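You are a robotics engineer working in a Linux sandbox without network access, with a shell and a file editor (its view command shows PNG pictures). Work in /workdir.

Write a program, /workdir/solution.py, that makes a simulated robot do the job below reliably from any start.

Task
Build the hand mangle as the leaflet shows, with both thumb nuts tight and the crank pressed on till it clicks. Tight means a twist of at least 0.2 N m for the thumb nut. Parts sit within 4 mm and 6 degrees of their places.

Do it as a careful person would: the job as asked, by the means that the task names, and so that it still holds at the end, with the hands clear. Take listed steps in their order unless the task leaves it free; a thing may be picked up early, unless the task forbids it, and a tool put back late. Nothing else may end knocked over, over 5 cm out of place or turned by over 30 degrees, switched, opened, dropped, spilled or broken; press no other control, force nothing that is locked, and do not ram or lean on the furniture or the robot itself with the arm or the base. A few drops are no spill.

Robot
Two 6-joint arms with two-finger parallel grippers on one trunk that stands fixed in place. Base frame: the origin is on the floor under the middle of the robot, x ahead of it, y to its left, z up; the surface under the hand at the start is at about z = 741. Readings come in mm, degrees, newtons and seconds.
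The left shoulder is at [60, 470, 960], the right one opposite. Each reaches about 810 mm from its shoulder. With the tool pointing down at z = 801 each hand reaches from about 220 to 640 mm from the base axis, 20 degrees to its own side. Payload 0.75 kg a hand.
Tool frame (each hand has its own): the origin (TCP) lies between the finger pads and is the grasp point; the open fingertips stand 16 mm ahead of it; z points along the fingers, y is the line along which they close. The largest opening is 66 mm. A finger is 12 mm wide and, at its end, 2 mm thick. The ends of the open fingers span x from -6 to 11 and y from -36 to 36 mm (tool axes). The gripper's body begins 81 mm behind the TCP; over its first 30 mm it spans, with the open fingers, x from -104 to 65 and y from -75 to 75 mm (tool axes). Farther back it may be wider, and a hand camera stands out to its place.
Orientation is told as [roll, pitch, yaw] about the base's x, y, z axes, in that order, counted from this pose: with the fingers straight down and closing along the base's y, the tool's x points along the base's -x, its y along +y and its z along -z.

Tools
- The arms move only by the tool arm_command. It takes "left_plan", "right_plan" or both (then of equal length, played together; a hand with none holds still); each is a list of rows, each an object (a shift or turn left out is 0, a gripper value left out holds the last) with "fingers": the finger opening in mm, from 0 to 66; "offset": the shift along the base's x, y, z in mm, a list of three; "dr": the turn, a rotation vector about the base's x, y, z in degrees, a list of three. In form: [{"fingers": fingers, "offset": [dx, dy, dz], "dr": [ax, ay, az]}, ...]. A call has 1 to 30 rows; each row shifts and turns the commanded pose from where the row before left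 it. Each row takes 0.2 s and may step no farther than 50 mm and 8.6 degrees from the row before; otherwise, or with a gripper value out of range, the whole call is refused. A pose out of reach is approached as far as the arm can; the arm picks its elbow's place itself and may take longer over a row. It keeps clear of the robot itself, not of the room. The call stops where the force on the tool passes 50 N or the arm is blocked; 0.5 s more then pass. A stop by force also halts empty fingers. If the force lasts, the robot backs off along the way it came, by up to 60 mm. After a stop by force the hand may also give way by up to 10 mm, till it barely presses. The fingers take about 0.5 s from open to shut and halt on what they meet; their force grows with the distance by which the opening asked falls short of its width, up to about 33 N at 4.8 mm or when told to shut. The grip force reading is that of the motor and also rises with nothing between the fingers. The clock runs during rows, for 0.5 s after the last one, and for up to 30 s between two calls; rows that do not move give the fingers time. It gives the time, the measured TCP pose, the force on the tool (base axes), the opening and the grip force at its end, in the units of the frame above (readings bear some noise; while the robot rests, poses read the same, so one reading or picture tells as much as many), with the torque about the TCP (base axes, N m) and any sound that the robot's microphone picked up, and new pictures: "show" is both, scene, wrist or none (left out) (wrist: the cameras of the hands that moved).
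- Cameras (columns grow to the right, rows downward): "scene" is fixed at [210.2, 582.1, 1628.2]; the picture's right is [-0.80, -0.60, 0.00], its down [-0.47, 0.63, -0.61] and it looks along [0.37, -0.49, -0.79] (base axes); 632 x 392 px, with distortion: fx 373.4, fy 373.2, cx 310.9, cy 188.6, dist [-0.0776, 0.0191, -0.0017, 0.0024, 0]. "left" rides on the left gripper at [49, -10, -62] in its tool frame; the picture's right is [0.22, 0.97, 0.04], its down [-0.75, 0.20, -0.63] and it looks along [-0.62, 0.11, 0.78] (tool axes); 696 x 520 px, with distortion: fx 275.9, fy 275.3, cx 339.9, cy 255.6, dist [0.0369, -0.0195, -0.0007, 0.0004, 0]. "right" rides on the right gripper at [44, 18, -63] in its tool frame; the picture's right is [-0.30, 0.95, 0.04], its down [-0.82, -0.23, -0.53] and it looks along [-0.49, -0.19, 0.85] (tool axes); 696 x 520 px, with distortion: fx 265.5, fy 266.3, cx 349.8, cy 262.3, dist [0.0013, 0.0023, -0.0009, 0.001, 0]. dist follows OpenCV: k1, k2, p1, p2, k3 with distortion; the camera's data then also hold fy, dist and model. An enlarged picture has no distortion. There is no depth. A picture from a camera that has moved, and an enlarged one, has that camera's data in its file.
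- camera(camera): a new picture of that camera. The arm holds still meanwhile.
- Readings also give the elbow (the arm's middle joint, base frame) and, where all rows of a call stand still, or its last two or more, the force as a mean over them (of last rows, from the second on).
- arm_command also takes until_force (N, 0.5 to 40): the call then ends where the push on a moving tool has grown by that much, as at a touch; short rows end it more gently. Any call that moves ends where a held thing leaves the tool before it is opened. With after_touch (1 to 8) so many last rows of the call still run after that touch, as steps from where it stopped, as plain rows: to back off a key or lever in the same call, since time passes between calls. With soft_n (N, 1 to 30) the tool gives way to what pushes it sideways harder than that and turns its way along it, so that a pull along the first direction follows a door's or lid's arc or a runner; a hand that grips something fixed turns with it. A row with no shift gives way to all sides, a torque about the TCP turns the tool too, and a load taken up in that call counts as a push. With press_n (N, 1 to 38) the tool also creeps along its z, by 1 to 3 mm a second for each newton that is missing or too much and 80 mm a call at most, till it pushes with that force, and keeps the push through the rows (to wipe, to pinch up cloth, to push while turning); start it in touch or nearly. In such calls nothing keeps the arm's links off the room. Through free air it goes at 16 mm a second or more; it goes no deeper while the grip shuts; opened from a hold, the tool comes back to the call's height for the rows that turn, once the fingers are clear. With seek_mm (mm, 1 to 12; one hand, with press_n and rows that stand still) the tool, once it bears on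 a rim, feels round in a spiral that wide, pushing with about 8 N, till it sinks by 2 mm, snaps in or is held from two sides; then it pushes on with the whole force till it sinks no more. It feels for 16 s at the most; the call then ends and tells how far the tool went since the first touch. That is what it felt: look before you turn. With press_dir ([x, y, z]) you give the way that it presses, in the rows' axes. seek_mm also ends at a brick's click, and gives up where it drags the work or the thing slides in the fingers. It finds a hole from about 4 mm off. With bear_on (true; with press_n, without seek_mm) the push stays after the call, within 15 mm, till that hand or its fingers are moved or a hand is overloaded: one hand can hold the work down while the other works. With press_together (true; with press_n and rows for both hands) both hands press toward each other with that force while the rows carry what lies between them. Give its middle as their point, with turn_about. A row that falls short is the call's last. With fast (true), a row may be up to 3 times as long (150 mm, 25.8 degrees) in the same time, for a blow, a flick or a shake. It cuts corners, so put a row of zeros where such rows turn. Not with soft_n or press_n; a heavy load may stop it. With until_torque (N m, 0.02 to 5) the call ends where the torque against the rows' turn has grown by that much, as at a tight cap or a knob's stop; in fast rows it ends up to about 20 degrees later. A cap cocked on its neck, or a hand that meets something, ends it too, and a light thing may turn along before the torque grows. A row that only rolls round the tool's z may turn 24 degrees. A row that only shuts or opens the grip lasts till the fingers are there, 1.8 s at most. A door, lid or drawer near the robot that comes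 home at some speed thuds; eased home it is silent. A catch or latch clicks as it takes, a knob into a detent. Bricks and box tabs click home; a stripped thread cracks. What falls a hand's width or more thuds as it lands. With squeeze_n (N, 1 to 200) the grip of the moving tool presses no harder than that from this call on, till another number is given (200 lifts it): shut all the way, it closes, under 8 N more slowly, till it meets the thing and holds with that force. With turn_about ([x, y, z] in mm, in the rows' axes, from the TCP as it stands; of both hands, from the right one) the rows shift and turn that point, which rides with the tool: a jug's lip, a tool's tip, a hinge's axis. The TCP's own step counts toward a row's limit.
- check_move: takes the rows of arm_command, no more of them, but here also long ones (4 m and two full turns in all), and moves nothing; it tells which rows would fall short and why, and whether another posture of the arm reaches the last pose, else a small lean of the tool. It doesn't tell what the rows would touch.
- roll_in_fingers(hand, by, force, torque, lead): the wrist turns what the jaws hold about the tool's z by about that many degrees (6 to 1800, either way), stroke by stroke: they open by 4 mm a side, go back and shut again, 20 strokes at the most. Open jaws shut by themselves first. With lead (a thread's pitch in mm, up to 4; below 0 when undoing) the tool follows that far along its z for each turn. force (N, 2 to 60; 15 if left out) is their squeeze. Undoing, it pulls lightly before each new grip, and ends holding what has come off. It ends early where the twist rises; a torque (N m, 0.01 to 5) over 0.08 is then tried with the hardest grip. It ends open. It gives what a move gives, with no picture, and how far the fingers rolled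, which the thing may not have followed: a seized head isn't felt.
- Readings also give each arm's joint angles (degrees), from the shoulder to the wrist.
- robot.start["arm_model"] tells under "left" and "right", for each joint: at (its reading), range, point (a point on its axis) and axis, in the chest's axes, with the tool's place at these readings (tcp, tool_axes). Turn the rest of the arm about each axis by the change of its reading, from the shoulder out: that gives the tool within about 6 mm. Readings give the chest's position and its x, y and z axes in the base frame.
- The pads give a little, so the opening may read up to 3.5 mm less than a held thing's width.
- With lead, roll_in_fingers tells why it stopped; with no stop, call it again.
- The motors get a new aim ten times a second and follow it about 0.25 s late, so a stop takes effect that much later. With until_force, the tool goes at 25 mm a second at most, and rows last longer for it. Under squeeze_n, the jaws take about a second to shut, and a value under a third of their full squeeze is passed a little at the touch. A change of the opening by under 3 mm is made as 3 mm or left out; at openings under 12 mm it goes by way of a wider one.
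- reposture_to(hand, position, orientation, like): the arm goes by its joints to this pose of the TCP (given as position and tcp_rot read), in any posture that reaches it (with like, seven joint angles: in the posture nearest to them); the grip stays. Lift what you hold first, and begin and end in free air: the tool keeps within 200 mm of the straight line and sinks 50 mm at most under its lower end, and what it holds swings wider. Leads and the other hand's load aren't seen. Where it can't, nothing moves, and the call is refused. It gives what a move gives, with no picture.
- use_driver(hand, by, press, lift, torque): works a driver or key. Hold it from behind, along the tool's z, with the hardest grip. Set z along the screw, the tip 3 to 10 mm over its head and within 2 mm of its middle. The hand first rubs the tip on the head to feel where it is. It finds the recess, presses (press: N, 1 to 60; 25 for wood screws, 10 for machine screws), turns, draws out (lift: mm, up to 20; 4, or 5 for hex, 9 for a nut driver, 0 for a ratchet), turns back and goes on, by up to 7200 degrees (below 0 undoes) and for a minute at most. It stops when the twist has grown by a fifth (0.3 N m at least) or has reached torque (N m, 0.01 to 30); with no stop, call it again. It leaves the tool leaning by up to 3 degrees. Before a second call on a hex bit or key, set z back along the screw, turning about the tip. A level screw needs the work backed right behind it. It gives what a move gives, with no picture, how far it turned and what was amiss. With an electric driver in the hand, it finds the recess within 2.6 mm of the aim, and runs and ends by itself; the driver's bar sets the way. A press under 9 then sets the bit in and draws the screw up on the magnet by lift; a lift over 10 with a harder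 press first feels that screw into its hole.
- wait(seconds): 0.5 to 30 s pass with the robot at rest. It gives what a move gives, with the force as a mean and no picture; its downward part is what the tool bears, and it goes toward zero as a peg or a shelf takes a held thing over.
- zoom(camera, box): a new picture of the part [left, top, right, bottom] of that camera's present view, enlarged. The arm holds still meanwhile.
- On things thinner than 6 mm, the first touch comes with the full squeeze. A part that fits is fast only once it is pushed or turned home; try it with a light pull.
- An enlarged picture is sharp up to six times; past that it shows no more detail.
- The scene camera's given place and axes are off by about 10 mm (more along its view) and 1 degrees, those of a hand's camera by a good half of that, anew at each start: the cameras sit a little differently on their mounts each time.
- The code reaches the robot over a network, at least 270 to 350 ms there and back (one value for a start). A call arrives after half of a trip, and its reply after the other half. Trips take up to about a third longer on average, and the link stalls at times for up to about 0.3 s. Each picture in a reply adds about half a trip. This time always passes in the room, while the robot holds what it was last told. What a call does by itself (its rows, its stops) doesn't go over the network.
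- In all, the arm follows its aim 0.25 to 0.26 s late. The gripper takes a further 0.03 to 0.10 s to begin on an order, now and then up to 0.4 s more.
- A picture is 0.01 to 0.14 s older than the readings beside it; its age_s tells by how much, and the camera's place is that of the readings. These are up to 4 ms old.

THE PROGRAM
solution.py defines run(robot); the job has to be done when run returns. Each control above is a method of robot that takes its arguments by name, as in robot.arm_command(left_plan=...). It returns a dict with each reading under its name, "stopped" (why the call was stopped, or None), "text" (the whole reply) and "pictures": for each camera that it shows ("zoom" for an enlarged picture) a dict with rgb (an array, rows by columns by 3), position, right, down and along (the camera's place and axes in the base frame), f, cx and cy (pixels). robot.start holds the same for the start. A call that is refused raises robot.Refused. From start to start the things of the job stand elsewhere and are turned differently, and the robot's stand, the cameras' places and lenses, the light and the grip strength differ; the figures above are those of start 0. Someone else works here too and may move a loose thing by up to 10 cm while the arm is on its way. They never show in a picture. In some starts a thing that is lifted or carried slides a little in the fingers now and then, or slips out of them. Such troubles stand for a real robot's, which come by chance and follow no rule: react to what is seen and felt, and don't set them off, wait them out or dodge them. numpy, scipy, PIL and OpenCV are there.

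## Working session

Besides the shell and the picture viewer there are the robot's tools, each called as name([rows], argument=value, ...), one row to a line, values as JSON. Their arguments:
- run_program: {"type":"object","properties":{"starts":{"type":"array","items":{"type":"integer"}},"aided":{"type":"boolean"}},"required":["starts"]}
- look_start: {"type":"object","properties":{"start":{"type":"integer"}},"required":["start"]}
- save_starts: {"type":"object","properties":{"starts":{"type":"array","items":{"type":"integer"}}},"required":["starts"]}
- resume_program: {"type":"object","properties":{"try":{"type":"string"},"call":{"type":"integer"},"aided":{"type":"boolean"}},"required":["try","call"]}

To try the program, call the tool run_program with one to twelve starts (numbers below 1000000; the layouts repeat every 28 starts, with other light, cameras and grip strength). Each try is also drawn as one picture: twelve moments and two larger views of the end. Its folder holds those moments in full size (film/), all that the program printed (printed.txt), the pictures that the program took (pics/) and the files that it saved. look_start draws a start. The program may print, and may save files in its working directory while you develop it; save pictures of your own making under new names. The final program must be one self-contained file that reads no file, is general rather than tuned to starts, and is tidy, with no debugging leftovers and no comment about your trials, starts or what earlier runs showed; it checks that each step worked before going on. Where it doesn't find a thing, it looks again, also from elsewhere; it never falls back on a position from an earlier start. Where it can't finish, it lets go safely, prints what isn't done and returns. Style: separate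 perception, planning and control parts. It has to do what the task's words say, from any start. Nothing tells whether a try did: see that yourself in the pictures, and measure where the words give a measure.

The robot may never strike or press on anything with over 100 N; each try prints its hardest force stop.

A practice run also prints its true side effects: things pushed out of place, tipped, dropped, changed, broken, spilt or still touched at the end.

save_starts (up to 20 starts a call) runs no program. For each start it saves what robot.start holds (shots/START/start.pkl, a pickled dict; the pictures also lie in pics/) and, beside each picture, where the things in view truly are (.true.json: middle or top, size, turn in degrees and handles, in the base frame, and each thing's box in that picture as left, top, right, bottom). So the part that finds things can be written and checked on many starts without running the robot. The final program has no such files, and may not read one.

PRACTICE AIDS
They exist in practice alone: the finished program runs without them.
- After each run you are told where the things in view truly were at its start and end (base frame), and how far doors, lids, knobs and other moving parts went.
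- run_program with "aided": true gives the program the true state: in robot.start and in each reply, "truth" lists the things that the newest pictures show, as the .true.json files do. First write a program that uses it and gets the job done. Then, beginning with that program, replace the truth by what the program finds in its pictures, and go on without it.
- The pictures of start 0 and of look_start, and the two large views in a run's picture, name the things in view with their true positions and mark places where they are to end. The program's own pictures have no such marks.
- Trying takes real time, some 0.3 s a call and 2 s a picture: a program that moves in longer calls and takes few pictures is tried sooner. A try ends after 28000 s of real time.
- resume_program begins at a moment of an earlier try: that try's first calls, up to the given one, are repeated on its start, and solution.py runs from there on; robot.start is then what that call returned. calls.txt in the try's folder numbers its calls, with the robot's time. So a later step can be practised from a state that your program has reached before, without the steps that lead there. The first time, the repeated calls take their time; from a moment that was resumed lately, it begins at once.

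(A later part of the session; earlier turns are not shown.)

```bash
cd /workdir; cat src/c_vision.py src/d_estimate.py
```

```text
# =============================================================================
# Perception: fitting shapes to the edges in pictures
# =============================================================================

class Picture:
    """A picture without distortion, and the pose of the camera that took it."""

    DARK = 24

    def __init__(self, data, camera, screens=()):
        self.focal = np.array([data['f'], data.get('fy', data['f'])], float)
        self.centre = np.array([data['cx'], data['cy']], float)
        self.rgb = np.ascontiguousarray(data['rgb'])
        self.size = np.array(self.rgb.shape[1::-1])
        self.lens = np.c_[np.diag(np.r_[self.focal, 0])[:, :2], np.r_[self.centre, 1]]
        self.border = 3
        if np.any(data.get('dist', 0)):
            distortion = np.array(data['dist'], float)
            maps = cv2.initUndistortRectifyMap(self.lens, distortion, None, self.lens, tuple(self.size), cv2.CV_32FC1)
            self.rgb = cv2.remap(self.rgb, *maps, cv2.INTER_CUBIC, borderMode=cv2.BORDER_REPLICATE)
            self.border = 10
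        self.camera = camera
        self.screens = list(screens)

    @property
    def eye(self):
        return self.camera[:3, 3]

    def local(self, points):
        return (np.asarray(points, float) - self.eye) @ self.camera[:3, :3]

    def pixels(self, points):
        local = self.local(points)
        return local[..., :2] / np.maximum(local[..., 2:], 1.0) * self.focal + self.centre

    def scale(self, point):
        """Pixels per mm at a point."""
        return self.focal[0] / max(self.local(point)[2], 20.0)

    def rays(self, pixels):
        plane = (np.asarray(pixels, float) - self.centre) / self.focal
        return np.concatenate([plane, np.ones_like(plane[..., :1])], -1) @ self.camera[:3, :3].T

    def on_level(self, pixels, z):
        rays = self.rays(pixels)
        return self.eye + rays * (z - self.eye[2]) / np.minimum(rays[..., 2:], -1e-3)

    def shows(self, points, screens=()):
        """Which points lie in the picture, behind neither the given solids nor the camera's own hand."""
        points = np.asarray(points, float)
        pixels = self.pixels(points)
        seen = (self.local(points)[:, 2] > 10) & np.all((pixels > self.border) & (pixels < self.size - self.border), 1)
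        for solid in screens:
            seen[seen] = ~solid.hides(points[seen], self.eye, -0.25)
        local = self.local(points)
        for solid in self.screens:
            seen[seen] = ~solid.hides(local[seen], np.zeros(3), 0.0)
        return seen

    def sample(self, image, pixels):
        pixels = np.asarray(pixels, np.float32)
        flat = pixels.reshape(-1, 2)
        padded = np.pad(flat, ((0, -len(flat) % 512 or 512), (0, 0))).reshape(-1, 512, 2)
        values = cv2.remap(image, padded, None, cv2.INTER_LINEAR, borderMode=cv2.BORDER_REPLICATE)
        return values.reshape(-1, *image.shape[2:])[:len(flat)].reshape(*pixels.shape[:-1], *image.shape[2:])

    def smooth(self, low=(0, 0), high=(None, None)):
        return cv2.GaussianBlur(self.rgb[low[1]:high[1], low[0]:high[0]].astype(np.float32), (0, 0), 0.7)

    def _gradient(self, *box):
        smooth = cv2.GaussianBlur(np.log(self.smooth(*box) + self.DARK), (0, 0), 0.7)
        gx, gy = (cv2.Sobel(smooth, cv2.CV_32F, *order, scale=1 / 8) for order in ((1, 0), (0, 1)))
        xx, xy, yy = (cv2.GaussianBlur(cv2.transform(a * b, np.ones((1, 3))), (0, 0), 0.8)
                      for a, b in ((gx, gx), (gx, gy), (gy, gy)))
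        return np.sqrt(np.hypot(xx - yy, 2 * xy)), 0.5 * np.arctan2(2 * xy, xx - yy)

    @cached_property
    def faint(self):
        """The gradient at which an edge counts half."""
        return max(0.025, 4.0 * float(np.percentile(self._gradient()[0][::3, ::3], 35)))

    def edges(self, *box):
        """For each pixel, how clear an edge it is (0 to 1), and the direction of that edge's normal."""
        strength, direction = self._gradient(*box)
        around = cv2.GaussianBlur(strength, (0, 0), 4.0)
        return strength ** 2 / (strength ** 2 + self.faint ** 2 + (0.8 * around) ** 2), direction

    def mask(self, solids=()):
        """0 where the picture shows the camera's own hand or one of these solids, 1 elsewhere."""
        mask = np.zeros(self.size[::-1], np.uint8)
        mask[self.border:-self.border, self.border:-self.border] = 1
        for points in [solid.vertices for solid in self.screens] + [self.local(solid.vertices) for solid in solids]:
            if points[:, 2].min() < 3:
                shares = np.linspace(0, 1, 17)[:, None, None, None]
                points = (shares * points[:, None] + (1 - shares) * points).reshape(-1, 3)
                points = points[points[:, 2] > 3]
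            if len(points):
                pixels = points[:, :2] / points[:, 2:] * self.focal + self.centre
                cv2.fillConvexPoly(mask, cv2.convexHull(pixels.astype(np.int32)), 0)
        return cv2.erode(mask, np.ones((7, 7)))


class Outline:
    """The edge points of a placed shape that one picture should show."""

    BINS = 8

    def __init__(self, picture, shape, T, screens=(), most=500):
        self.picture = picture
        rows = shape.edges(apply(inverse(T), picture.eye))
        points, along = apply(T, rows[:, :3]), rows[:, 3:6] @ T[:3, :3].T
        step = picture.pixels(points + along * shape.SPACING) - picture.pixels(points)
        length = np.minimum(norm(step, axis=1), 8.0) * picture.shows(points)
        pitch = max(2.5, length.sum() / (2 * most))
        keep = np.flatnonzero(np.diff(np.floor(np.cumsum(length) / pitch), prepend=0) > 0)
        keep = keep[picture.shows(points[keep], [*shape.placed(T), *screens])]
        self.pitch = pitch
        self.points, self.weights = points[keep], rows[keep, 6]
        self.tangents = unit(step[keep])
        self.normals = self.tangents[:, ::-1] * (1, -1)
        self.pixels = picture.pixels(self.points)

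    def __len__(self):
        return len(self.points)

    def jacobian(self, pivot):
        """How far each edge point moves along its normal, in pixels, for a twist about the pivot."""
        local = self.picture.local(self.points)
        pull = self.normals * self.picture.focal / local[:, 2:]
        pull = np.c_[pull, -(pull * local[:, :2]).sum(1) / local[:, 2]] @ self.picture.camera[:3, :3].T
        return np.c_[pull, np.cross(self.points - pivot, pull)]

    def _box(self, pixels, margin):
        pixels = pixels.reshape(-1, 2)
        low = np.clip(pixels.min(0) - margin, 0, self.picture.size - 8).astype(int)
        return low, np.clip(pixels.max(0) + margin, low + 8, self.picture.size).astype(int)

    def match(self, twists, pivot, spread):
        """For each twist, the summed strength of like edges within the spread of the moved outline."""
        picture = self.picture
        turns = Rotation.from_rotvec(twists[:, 3:]).as_matrix().astype(np.float32)
        points = (self.points - pivot).astype(np.float32) @ turns.transpose(0, 2, 1) + (pivot + twists[:, None, :3])
        pixels = np.clip(np.rint(picture.pixels(points)).astype(int), 0, picture.size - 1)
        low, high = self._box(pixels, spread + 8)
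        strength, direction = picture.edges(low, high)
        disc = cv2.getStructuringElement(cv2.MORPH_ELLIPSE, (spread, spread))
        layers = (strength * np.square(np.square(np.cos(direction - k * np.pi / self.BINS) ** 2)) for k in range(self.BINS))
        response = np.stack([cv2.GaussianBlur(cv2.dilate(layer, disc), (0, 0), spread / 2) for layer in layers])
        bins = np.rint(np.arctan2(self.normals[:, 1], self.normals[:, 0]) * self.BINS / np.pi).astype(int) % self.BINS
        return response[bins, pixels[..., 1] - low[1], pixels[..., 0] - low[0]] @ self.weights

    def nearby_edges(self, reach):
        """Offsets and strengths of the edges that cross each point's normal within reach pixels."""
        steps = np.arange(-reach - 2, reach + 3)
        lanes = np.linspace(-0.5, 0.5, 3) * min(max(self.pitch, 3.0), 5.0)
        spots = (self.pixels[:, None, None] + self.normals[:, None, None] * steps[:, None, None]
                 + self.tangents[:, None, None] * lanes[:, None])
        low, high = self._box(spots, 4)
        profile = self.picture.sample(self.picture.smooth(low, high), spots - low).mean(2)
        change = (profile[:, 2:] - profile[:, :-2]) / 2
        slope = norm(change, axis=2)
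        before, here, after = slope[:, :-2], slope[:, 1:-1], slope[:, 2:]
        peak = (here > before) & (here >= after)
        offsets = steps[2:-2] + np.where(peak, 0.5 * (after - before) / np.maximum(2 * here - before - after, 1e-9), 0)
        contrast = norm(change[:, 1:-1] / (profile[:, 2:-2] + self.picture.DARK), axis=2)
        return offsets, peak * contrast ** 2 / (contrast ** 2 + self.picture.faint ** 2)


@dataclass
class Fit:
    """A pose found in pictures, and their evidence on a further twist about the pivot.

    match is the share of the shape's outline that the pictures bear out, count the number of points on it.
    """
    pose: np.ndarray
    pivot: np.ndarray
    information: np.ndarray
    gradient: np.ndarray = 0.0
    match: float = 1.0
    count: int = 0

    def placed(self, T):
        R = block_diag(T[:3, :3], T[:3, :3])
        return Fit(T @ self.pose, apply(T, self.pivot), R @ self.information @ R.T, R @ self.gradient, self.match, self.count)


def freedom(pivot, shifts=(0, 0, 0), turns=(0, 0, 0), about=None, axes=None):
    """Columns of twists about the pivot, each one standard error large; the turns are about another point if given."""
    axes = np.eye(3) if axes is None else axes[:3, :3]
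    lever = np.zeros(3) if about is None else pivot - about
    columns = [np.r_[size * axis, 0, 0, 0] for size, axis in zip(np.broadcast_to(shifts, 3), axes.T)]
    columns += [size * DEG * np.r_[np.cross(axis, lever), axis] for size, axis in zip(np.broadcast_to(turns, 3), axes.T)]
    return np.array(columns).T


def search_pose(pictures, shape, T, pivot, basis, screens=()):
    """The best poses within the basis' freedom, by an annealed random search on blurred edges."""
    outlines = [outline for outline in (Outline(p, shape, T, screens, 160) for p in pictures) if len(outline)]
    if not outlines:
        return [T]
    rng = np.random.default_rng(0)
    jacobian = np.concatenate([outline.jacobian(pivot) for outline in outlines]) @ basis
    _, gains, directions = np.linalg.svd(jacobian / np.sqrt(len(jacobian)), full_matrices=False)
    basis = basis @ directions.T
    total = sum(outline.weights.sum() for outline in outlines)
    effort = int(np.clip(0.2 * np.prod(1 + gains / 3), 6, 24))
    cloud = rng.normal(size=(100 * effort, len(gains))) * 1.2
    cloud[0] = 0
    for spread in [s for s in (17, 9, 5) if s < gains[0]] + [3, 3, 1]:
        score = sum(outline.match(cloud @ basis.T, pivot, spread) for outline in outlines) / total
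        score -= 0.004 * (cloud ** 2).sum(1)
        order = list(np.argsort(-score)[:600])
        leaders = []
        while order and len(leaders) < effort:
            leaders.append(cloud[order[0]])
            apart = norm((cloud[order] - leaders[-1]) * gains, axis=1) > 0.6 * spread + 1
            order = list(np.array(order)[apart])
        steps = np.minimum(0.35 * (spread + 1) / np.maximum(gains, 1e-6), 0.5)
        cloud = np.repeat(leaders, 50, 0)
        cloud = np.r_[leaders, cloud + rng.normal(size=cloud.shape) * steps * rng.uniform(0.3, 1.2, (len(cloud), 1))]
    return [moved(T, basis @ leader, pivot) for leader in leaders]


def refine_pose(pictures, shape, T, expected, pivot, basis, screens=(), reaches=(6, 3)):
    """Robust least squares on the nearest edges, drawn toward the expected pose as the basis allows."""
    state = np.linalg.lstsq(basis, twist_between(expected, T, pivot), rcond=1e-6)[0]
    information, gradient, match, count = np.zeros((6, 6)), np.zeros(6), 0.0, 0
    for reach in reaches:
        T = moved(expected, basis @ state, pivot)
        outlines = [outline for outline in (Outline(p, shape, T, screens) for p in pictures) if len(outline)]
        if not outlines:
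            break
        offsets, strengths = (np.concatenate(part) for part in zip(*(o.nearby_edges(reach) for o in outlines)))
        full = np.concatenate([o.jacobian(pivot) for o in outlines])
        weights = np.concatenate([o.weights for o in outlines])
        noise = np.hypot(0.5, 0.12 * norm(full[:, :3], axis=1))
        worth = np.concatenate([np.full(len(o), min(1.0, o.pitch / 25)) for o in outlines]) / noise ** 2
        jacobian, step, count = full @ basis, np.zeros(len(state)), len(full)
        for width in np.geomspace(reach / 2, reach / 4, 7):
            error = offsets - (jacobian @ step)[:, None]
            likely = strengths * np.exp(-0.5 * (error / np.hypot(width, noise)[:, None]) ** 2)
            best = (np.arange(count), likely.argmax(1))
            trust = likely[best] * weights * worth
            system = jacobian.T @ (jacobian * trust[:, None]) + np.eye(len(state))
            step = np.linalg.solve(system, jacobian.T @ (trust * offsets[best]) - state)
        state = state + step
        information = full.T @ (full * trust[:, None])
        gradient = full.T @ (trust * (offsets[best] - jacobian @ step))
        match = likely[best] @ weights / weights.sum()
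    return Fit(moved(expected, basis @ state, pivot), pivot, information, gradient, match, count)


def fit_pose(pictures, shape, expected, pivot, basis, screens=(), tries=2):
    """The best fit of a shape near its expected pose."""
    starts = [expected] + (search_pose(pictures, shape, expected, pivot, basis, screens)[:tries] if tries else [])
    fits = [refine_pose(pictures, shape, T, expected, pivot, basis, screens) for T in starts]
    return max(fits, key=lambda fit: fit.match)
# =============================================================================
# Perception: one joint estimate of the arms, the cameras and the things
# =============================================================================

def twist_map(T, pivot):
    """The matrix that turns a twist in a pose's own axes into one about the pivot."""
    R = T[:3, :3]
    return np.block([[R, np.cross(R.T, pivot - T[:3, 3]).T], [np.zeros((3, 3)), R]])


def errors(shifts=0.0, turns=0.0):
    """Six standard errors, from mm and degrees."""
    return np.r_[np.broadcast_to(shifts, 3), DEG * np.broadcast_to(turns, 3)]


class Frame:
    """An uncertain pose, held relative to a parent frame."""

    def __init__(self, parent, local):
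        self.parent, self.local = parent, local
        self.index = None

    @property
    def pose(self):
        return self.local if self.parent is None else self.parent.pose @ self.local

    def lever(self, pivot):
        return twist_map(self.pose, pivot)

    def correct(self, error):
        self.local = self.local @ pose(error[:3], rotation_matrix(error[3:]))


class Joints(Frame):
    """The end of an arm, uncertain by the offsets of its joints' readings."""

    def __init__(self, linkage, reading):
        super().__init__(None, None)
        self.linkage, self.reading, self.offsets = linkage, reading, np.zeros(6)

    @property
    def pose(self):
        return self.linkage.tool(self.reading + self.offsets)

    def lever(self, pivot):
        return self.linkage.jacobian(self.reading + self.offsets, pivot)

    def correct(self, error):
        self.offsets = self.offsets + error


class Estimate:
    """A tree of frames with one covariance: an error-state Kalman filter."""

    def __init__(self):
        self.frames, self.doubts, self.covariance = [], np.zeros(0), np.zeros((0, 0))

    def add(self, frame, doubt):
        frame.index = slice(6 * len(self.frames), 6 * len(self.frames) + 6)
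        self.frames.append(frame)
        self.covariance = block_diag(self.covariance, np.diag(doubt ** 2))
        self.doubts = np.r_[self.doubts, doubt]
        return frame

    def restart(self):
        """Forgets all evidence, but keeps the poses."""
        self.covariance = np.diag(self.doubts ** 2)

    def _lever(self, frame, viewer, pivot):
        """How the state moves a frame against a viewer, as a twist about the pivot."""
        lever = np.zeros((6, len(self.covariance)))
        for sign, link in ((1, frame), (-1, viewer)):
            while link is not None:
                lever[:, link.index] += sign * link.lever(pivot)
                link = link.parent
        return lever

    def freedom(self, frame, viewer, pivot):
        """Columns of twists, each one standard error large, by which a frame may lie off as the viewer sees it."""
        lever = self._lever(frame, viewer, pivot)
        return np.linalg.cholesky(lever @ self.covariance @ lever.T + np.diag(errors(0.3, 0.2) ** 2))

    def absorb(self, frame, viewer, fit, floor):
        """Takes in a fit of a frame as seen from the viewer; floor is its least error."""
        lever = self._lever(frame, viewer, fit.pivot)
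        surprise = fit.information @ twist_between(frame.pose, fit.pose, fit.pivot) + fit.gradient
        spread = lever @ self.covariance @ lever.T + np.diag(floor ** 2)
        gain = self.covariance @ lever.T @ np.linalg.inv(np.eye(6) + fit.information @ spread)
        self.covariance = self.covariance - gain @ fit.information @ lever @ self.covariance
        self.covariance = (self.covariance + self.covariance.T) / 2
        for other, error in zip(self.frames, (gain @ surprise).reshape(-1, 6)):
            other.correct(error)

    def fade(self, frame, keep, doubt):
        """Keeps a share of what is known of a frame's own error, and makes the rest up to the doubt."""
        self.covariance[frame.index] *= keep
        self.covariance[:, frame.index] *= keep
        self.covariance[frame.index, frame.index] += (1 - keep ** 2) * np.diag(doubt ** 2)

    def loosen(self, frame, pivot, basis):
        """Allows for the frame having moved by these twists about the pivot."""
        own = np.linalg.solve(frame.lever(pivot), basis)
        self.covariance[frame.index, frame.index] += own @ own.T

    def hand_over(self, frame, parent):
        """From now on the frame moves with another parent."""
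        T = frame.pose
        change = np.eye(len(self.covariance))
        change[frame.index] = np.linalg.solve(frame.lever(T[:3, 3]), self._lever(frame, parent, T[:3, 3]))
        self.covariance = change @ self.covariance @ change.T
        frame.parent, frame.local = parent, inverse(parent.pose) @ T
```

```bash
cd /workdir; cat src/e_detect.py src/e2_hand.py src/e3_scene.py
```

```text
# =============================================================================
# Perception: finding things on the table
# =============================================================================

class EdgeField:
    """The edges of several pictures, carried into level slices of the space above a part of the table.

    An edge that really lies in a slice falls on the same cells from every picture, while all others smear out.
    """

    LEVEL = 4.0
    BINS = 12
    UPRIGHT = -1

    def __init__(self, pictures, low, high, table, cell=2.5, known=(), images=None):
        self.low, self.table, self.cell = np.asarray(low, float), table, cell
        self.size = np.ceil(np.subtract(high, low) / cell).astype(int)
        self.pictures = pictures
        self.images = images or [self._directions(picture, picture.mask([*STAND, *known])) for picture in pictures]
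        self._slices, self._layers = {}, {}

    def regridded(self, low, high, cell):
        return EdgeField(self.pictures, low, high, self.table, cell, images=self.images)

    def _directions(self, picture, mask):
        """For each pixel: its edge as a level one (two channels) and as an upright one, times its worth, and its worth."""
        strength, direction = picture.edges()
        x, y = np.meshgrid(*((np.arange(n, dtype=np.float32) - float(c)) / float(f)
                             for n, c, f in zip(picture.size, picture.centre, picture.focal)))
        R = picture.camera[:3, :3].astype(np.float32)
        cos, sin = np.cos(direction), np.sin(direction)
        nx, ny, nz = cv2.split(cv2.transform(cv2.merge([cos, sin, -cos * x - sin * y]), R))
        length = np.sqrt(1 + x ** 2 + y ** 2)
        steep = np.clip(-(R[2, 0] * x + R[2, 1] * y + R[2, 2]) / length, 0, 0.999)
        sharpness = float(picture.focal[0] / (picture.eye[2] - self.table)) * steep * length
        worth = np.minimum(1.3 * sharpness, 1) ** 2 * steep * mask
        level = nx ** 2 + ny ** 2 + 1e-9
        channels = [(nx ** 2 - ny ** 2) / level, 2 * nx * ny / level, 1 - 2 * nz ** 2 / (level + nz ** 2) / (1 - steep ** 2)]
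        blur = max(0.7, 0.5 * self.cell * float(np.median(sharpness[::8, ::8])))
        gain = np.hypot(1, blur / 1.3)
        image = cv2.merge([channel * strength * worth * float(gain) for channel in channels] + [worth])
        return (4000 * cv2.GaussianBlur(image, (0, 0), blur)).astype(np.int16)

    def _slice(self, level):
        if level not in self._slices:
            total = np.zeros((self.size[1], self.size[0], 4), np.float32)
            for picture, image in zip(self.pictures, self.images):
                corner = np.r_[self.low, self.table + level * self.LEVEL] - picture.eye
                homography = picture.lens @ picture.camera[:3, :3].T @ np.c_[self.cell * X, self.cell * Y, corner]
                total += cv2.warpPerspective(image, homography, tuple(self.size), flags=cv2.INTER_LINEAR | cv2.WARP_INVERSE_MAP)
            mean = total[..., :3] / (total[..., 3:] + 0.05 * total[..., 3].max() + 1e-6)
            self._slices[level] = np.rint(200 * mean).astype(np.int16)
        return self._slices[level]

    def _layer(self, level, direction):
        if (level, direction) not in self._layers:
            angle = 2 * np.pi * direction / self.BINS
            mix = Z if direction == self.UPRIGHT else np.r_[-np.cos(angle), -np.sin(angle), 0]
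            self._layers[level, direction] = np.clip(cv2.transform(self._slice(level), mix[None]), -30, 100)
        return self._layers[level, direction]

    @staticmethod
    def _template(shape, rest, most):
        """Points and directions of a resting shape's edges, the denser the more often they are seen from above."""
        rows = shape.edges(apply(inverse(rest), (0, 0, 1e4)))
        points, along = apply(rest, rows[:, :3]), rows[:, 3:6] @ rest[:3, :3].T
        solids = shape.placed(rest)
        eyes = [(250 * np.cos(angle), 250 * np.sin(angle), 500) for angle in (np.arange(8) + 0.5) * np.pi / 4]
        seen = np.mean([~np.any([solid.hides(points, eye, -0.25) for solid in solids], 0) for eye in eyes], 0)
        density = np.cumsum(seen ** 2 * rows[:, 6])
        keep = np.searchsorted(density, (np.arange(most) + 0.5) / most * density[-1])
        return points[keep], along[keep]

    def scan(self, shape, rest, span, heights=(0,), count=1, taken=(), near=None):
        """The best places of a resting shape, as pairs of score and pose.

        It is turned within the span, lies in no taken solid, and within near (a centre and a radius) if that is given.
        """
        points, along = self._template(shape, rest, int(np.clip(2.5 * shape.radius, 60, 160)))
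        reach = norm(points[:, :2], axis=1).max()
        yaws = np.linspace(0, span, int(span * reach / (1.3 * self.cell)) + 1, endpoint=False)
        choices = list(itertools.product(heights, yaws))
        columns, rows = self.size
        best, chosen = np.zeros((rows, columns), np.int16), np.zeros((rows, columns), np.int16)
        for number, (height, yaw) in enumerate(choices):
            cells = np.rint(apply(upright(0, 0, height, yaw), points) / (self.cell, self.cell, self.LEVEL)).astype(int)
            bins = np.rint((np.arctan2(along[:, 1], along[:, 0]) + yaw) * self.BINS / np.pi).astype(int) % self.BINS
            bins[np.abs(along[:, 2]) > 0.7] = self.UPRIGHT
            score = np.zeros_like(best)
            for (i, j, level), direction in zip(cells.tolist(), bins.tolist()):
                if abs(i) < columns and abs(j) < rows:
                    score[max(-j, 0):rows - max(j, 0), max(-i, 0):columns - max(i, 0)] += \
                        self._layer(level, direction)[max(j, 0):rows + min(j, 0), max(i, 0):columns + min(i, 0)]
            np.copyto(chosen, number, where=score > best)
            np.maximum(best, score, out=best)
        for solid in taken:
            cv2.fillConvexPoly(best, cv2.convexHull(np.rint((solid.vertices[:, :2] - self.low) / self.cell).astype(np.int32)), 0)
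        if near:
            best[norm(self.low + self.cell * np.indices(self.size).T - near[0][:2], axis=2) > near[1]] = 0
        self._layers.clear()
        self._slices = {level: edges for level, edges in self._slices.items() if level < 16}
        places = []
        for _ in range(count):
            _, score, _, cell = cv2.minMaxLoc(best)
            height, yaw = choices[chosen[cell[::-1]]]
            places.append((score / (100 * len(points)), upright(*(self.low + self.cell * np.array(cell)), self.table + height, yaw) @ rest))
            cv2.circle(best, cell, int(min(0.7 * shape.radius, 24) / self.cell), -1, -1)
        return places
# =============================================================================
# Perception: the scene as the robot knows it
# =============================================================================

def tool_reading(reply, name):
    return pose(reply[name + '_position'], Rotation.from_euler('xyz', reply[name + '_tcp_rot'], degrees=True).as_matrix() @ DOWNWARD)


def camera_reading(data):
    return pose(data['position'], Rotation.from_matrix(np.transpose([data['right'], data['down'], data['along']])).as_matrix())


class Hand:
    """Where a hand and its camera truly are, given the readings of its arm."""

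    OFFSETS = np.array([1.0, 0.5, 0.5, 2.7, 2.0, 2.3]) * DEG
    WOBBLE = errors(0.8, 0.15)

    def __init__(self, name, start, estimate):
        self.name, self.estimate = name, estimate
        self.linkage = Linkage(np.add(start['arm_model'][name]['point'][1], start['chest position']))
        reading = tool_reading(start, name)
        self.mount = inverse(reading) @ camera_reading(start['pictures'][name])
        self.joints = estimate.add(Joints(self.linkage, self.linkage.joints(reading)), self.OFFSETS)
        self.tool = estimate.add(Frame(self.joints, np.eye(4)), self.WOBBLE)
        self.camera = estimate.add(Frame(self.tool, self.mount), errors((4, 4, 7), 0.45))
        self.gripper = Gripper(self.mount)
        self.opening = start[name + '_gripper_width']
        self.held = self.pinch = None
        self.paint = np.zeros(3)

    def follow(self, reading):
        """Takes in a new reading of the posture."""
        keep = np.exp(-norm(reading - self.joints.reading) / (40 * DEG))
        self.estimate.fade(self.tool, keep, self.WOBBLE)
        self.tool.local = blend(np.eye(4), self.tool.local, keep)
        self.joints.reading = reading

    def posture(self, tool):
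        """The reading at which the tool truly has this pose."""
        return self.linkage.joints(tool @ inverse(self.tool.local)) - self.joints.offsets

    def tool_at(self, reading):
        return self.linkage.tool(reading + self.joints.offsets) @ self.tool.local

    def screens(self):
        """The fingers in the camera's frame."""
        return [finger.placed(inverse(self.camera.local)) for finger in self.gripper.fingers(self.opening, 1.0)]

    def align_camera(self, pictures):
        """Finds how the camera sits from the fingers, which alone stay sharp in the mean of several pictures."""
        mean = dict(pictures[0], rgb=np.mean([data['rgb'] for data in pictures], 0, np.float32).astype(np.uint8))
        tool = self.tool.pose
        fit = fit_pose([Picture(mean, self.camera.pose)], self.gripper.outline(self.opening), tool, tool[:3, 3],
                       self.estimate.freedom(self.tool, self.camera, tool[:3, 3]))
        if fit.match < 0.6:
            raise Trouble(f"the {self.name} camera doesn't show its fingers")
        self.estimate.absorb(self.tool, self.camera, fit, errors(0.15, 0.25))
        self.gripper = Gripper(self.camera.local)


class Shot(Picture):
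    """A picture from a hand's camera."""

    def __init__(self, hand, data):
        self.hand = hand
        self.reading = hand.linkage.joints(camera_reading(data) @ inverse(hand.mount))
        super().__init__(data, None, hand.screens())
        self.fits = {}
        self.renew()

    def renew(self):
        self.camera = self.hand.tool_at(self.reading) @ self.hand.camera.local

    def sight(self, shape, T):
        """How well it would show a placed shape."""
        points = apply(T, corners(shape.vertices.min(0), shape.vertices.max(0)))
        return self.shows(points).mean() * self.focal[0] / norm(self.eye - points.mean(0))


class Thing(Frame):
    def __init__(self, kind, parent, T):
        super().__init__(parent, inverse(parent.pose) @ T)
        self.kind, self.seat = kind, None

    @property
    def loose(self):
        return self.kind not in FLAT and self.seat is None

    @property
    def middle(self):
        return apply(self.pose, self.kind.shape.middle)

    @property
    def solids(self):
        return self.kind.shape.placed(self.pose)
class Scene:
    """The hands, the table and the things on it."""

    SEEN = 0.5
    FLOOR = errors(0.3, 0.1)
    LOW, HIGH = np.array([190, -720]), np.array([840, 640])

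    def __init__(self, start):
        self.estimate = Estimate()
        self.hands = {name: Hand(name, start, self.estimate) for name in ('left', 'right')}
        self.top = self.estimate.add(Frame(None, shift(z=741)), errors((0, 0, 10), (0.1, 0.1, 0)))
        self.things = []

    @property
    def level(self):
        return self.top.pose[2, 3]

    def the(self, kind):
        return next(thing for thing in self.things if thing.kind is kind)

    def add(self, kind, T, doubt):
        self.things.append(self.estimate.add(Thing(kind, self.top, T), doubt))
        return self.things[-1]

    def solids(self, *without):
        return [solid for thing in self.things if thing not in without for solid in thing.solids]

    def bodies(self, *without):
        """The solids that stand out from the table and the boards."""
        return [solid for thing in self.things if thing not in without for solid in thing.solids[thing.kind in FLOORS:]]

    def refit(self, shot, thing, least=20):
        """Corrects the estimate by what a picture shows of a thing: True if seen, False if missed, None if out of view."""
        shape, pivot, camera = thing.kind.shape, thing.middle, shot.hand.camera
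        shot.hand.follow(shot.reading)
        shot.renew()
        screens = self._in_the_way(self.bodies(thing), [shot], pivot, shape.radius)
        fit = fit_pose([shot], shape, thing.pose, pivot, 1.3 * self.estimate.freedom(thing, camera, pivot), screens)
        if fit.count < least:
            return None
        if fit.match > self.SEEN:
            shot.fits[thing] = fit.placed(inverse(shot.camera))
            self.estimate.absorb(thing, camera, fit, self.FLOOR)
            shot.renew()
        return fit.match > self.SEEN

    def settle(self, shots):
        """Works the estimate out anew from the fits in pictures of a scene that stood still."""
        for _ in range(2):
            self.estimate.restart()
            for shot in shots:
                shot.hand.follow(shot.reading)
                for thing, fit in shot.fits.items():
                    shot.renew()
                    self.estimate.absorb(thing, shot.hand.camera, fit.placed(shot.camera), self.FLOOR)
        for shot in shots:
            shot.renew()

    def calibrate(self, shots):
        """Finds the base, and from its many views how far the arms' readings are off."""
        shape = BASE.shape
        ahead = upright(*(self.LOW + self.HIGH) / 2, self.level, np.pi / 2)
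        for first in sorted(shots, key=lambda shot: -shot.sight(shape, ahead)):
            T = EdgeField([first], self.LOW, self.HIGH, self.level, 5).scan(shape, np.eye(4), 2 * np.pi)[0][1]
            fit = fit_pose([first], shape, T, T[:3, 3], freedom(T[:3, 3], 12, 3))
            if fit.match > 0.62:
                break
        else:
            raise Trouble("the base isn't to be seen")
        base = self.add(BASE, upright(*fit.pose[:2, 3], self.level, yaw_of(fit.pose)), errors((40, 40, 0), (0, 0, 8)))
        for shot in sorted(shots, key=lambda shot: (shot is not first, -shot.sight(shape, base.pose))):
            self.refit(shot, base, 60)
        self.settle(shots)
        for hand in self.hands.values():
            own = [shot for shot in shots if shot.hand is hand and shot.fits]
            if len(own) < 4:
                raise Trouble(f'the {hand.name} camera shows the base too seldom')
            hand.paint = self._tint(own, apply(base.pose, shape.core))

    @staticmethod
    def _tint(shots, points, screens=()):
        tints = []
        for shot in shots:
            seen = shot.shows(points, screens)
            if seen.mean() > 0.4:
                tints.append(np.log(np.median(shot.sample(shot.rgb, shot.pixels(points[seen])), 0) + 8) - shot.hand.paint)
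        return np.median(tints, 0) if tints else np.full(3, np.nan)

    def _off_colour(self, shots, kind, T, screens):
        """What to take off a fit's match for a colour that isn't the kind's."""
        red, green, blue = self._tint(shots, apply(T, kind.shape.core), screens)
        if kind.colour is None or np.isnan(green):
            return 0.0
        return 0.02 * max(0.0, norm((np.r_[green, red - green, blue - green] - kind.colour) / (0.3, 0.12, 0.16)) ** 2 - 4)

    @staticmethod
    def _in_the_way(solids, shots, centre, radius):
        """The solids that may hide something of a ball from these pictures."""
        centres = np.reshape([solid.ball[0] for solid in solids], (-1, 3))
        radii = np.array([solid.ball[1] for solid in solids])
        near = np.zeros(len(solids), bool)
        for shot in shots:
            line = centre - shot.eye
            share = np.clip((centres - shot.eye) @ line / (line @ line), 0, 1)
            near |= norm(shot.eye + share[:, None] * line - centres, axis=1) < radii + radius
        return list(itertools.compress(solids, near))

    def _try_out(self, shots, kind, T, others, least):
        """The fit of a kind of thing near a pose, turned round as it fits best, and its merit."""
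        shape, pivot = kind.shape, apply(T, kind.shape.middle)
        shots = sorted(shots, key=lambda shot: -shot.sight(shape, T))[:5]
        screens = self._in_the_way(others, shots, pivot, shape.radius)
        off_colour = self._off_colour(shots, kind, T, screens)
        if off_colour > 0.85 - least or any(solid.distance(apply(T, shape.core)).min() < -2 for solid in screens):
            return None, 0.0
        basis = freedom(pivot, (4, 4, 0), (0, 0, 2)) if kind in FLAT else freedom(pivot, (2, 2, 1.2), min(6, 200 / shape.radius))
        fits = [fit_pose(shots, shape, T, pivot, basis, screens, 1)]
        if fits[0].match - off_colour < least - 0.12:
            return None, 0.0
        fits += [fit_pose(shots, shape, fits[0].pose @ likeness, pivot, basis / 2, screens, 0) for likeness in kind.likenesses]
        merits = np.array([fit.match - off_colour - 0.2 * ((fit.pose @ inverse(T))[2, 2] < 0) for fit in fits])
        for number, fit in enumerate(fits if kind.mark else ()):
            mark = refine_pose(shots, kind.mark, fit.pose, fit.pose, pivot, basis / 9, screens + shape.placed(fit.pose), (3,))
            merits[number] += (mark.match - 0.3) * mark.count / (mark.count + 10)
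        best = fits[merits.argmax()]
        return (best, merits.max()) if best.match - off_colour > least else (None, 0.0)

    def search(self, field, kind, hard, instead=None, near=None):
        """The best fit of a kind of thing where no known thing is, or None; instead names a thing that has gone.

        A hard search tries more places and all the ways in which it can lie, and is content with less.
        """
        boards = [thing for thing in self.things if thing.kind in BOARDS]
        shape, others = kind.shape, self.bodies(instead, *(boards if kind in (POST, WASHER) else ()))
        if kind in BOARDS:
            others = [board.solids[0] for board in boards]
        heights = (0,) if kind in FLAT else (0, BOARD, PEG) if kind is WASHER else (0, BOARD)
        least = 0.15 if kind in FIXTURES else 0.47 if hard or shape.radius > 60 else 0.62
        best, most = None, 0.0
        for number, down in enumerate(kind.downs[:None if hard else 1]):
            tries = 16 if hard and not number else 4
            for score, T in field.scan(shape, kind.rest(down), kind.span(down), heights, tries, others, near):
                score -= 0.1 * bool(number)
                if score + 0.8 + 0.4 * bool(kind.mark) > most:
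                    fit, merit = self._try_out(field.pictures, kind, T, others, least)
                    if fit and score + merit > most:
                        best, most = fit, score + merit
        return best

    def take_stock(self, shots, kinds):
        """Adds what the pictures show of these kinds; returns those that they don't."""
        missing = list(kinds)
        for hard in (False, False, True):
            if not missing:
                break
            fine = EdgeField(shots, self.LOW, self.HIGH, self.level, known=self.bodies())
            coarse = fine.regridded((100, -800), (1000, 800), 4)
            for kind in list(missing):
                fit = self.search(coarse if kind.shape.radius > 120 else fine, kind, hard)
                if fit:
                    missing.remove(kind)
                    fixed = kind in FIXTURES
                    doubt = errors((8, 8, 0), (0, 0, 2)) if fixed else errors(2, min(4, 100 / kind.shape.radius))
                    thing = self.add(kind, fit.pose, doubt)
                    thing.match = fit.match + hard
                    for shot in sorted(shots, key=lambda shot: -shot.sight(kind.shape, fit.pose))[:0 if fixed else 5]:
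                        self.refit(shot, thing)
        self.settle(shots)
        return missing

    def find_table(self, shots):
        field = EdgeField(shots, (100, -850), (1000, 850), self.level, 5, self.solids())
        near = np.mean([self.the(kind).middle for kind in BOARDS], 0) + 130 * X
        T = field.scan(TABLE.shape, shift(y=-350), 2 * np.pi, near=(near, 110))[0][1]
        self.add(TABLE, T, errors())
```

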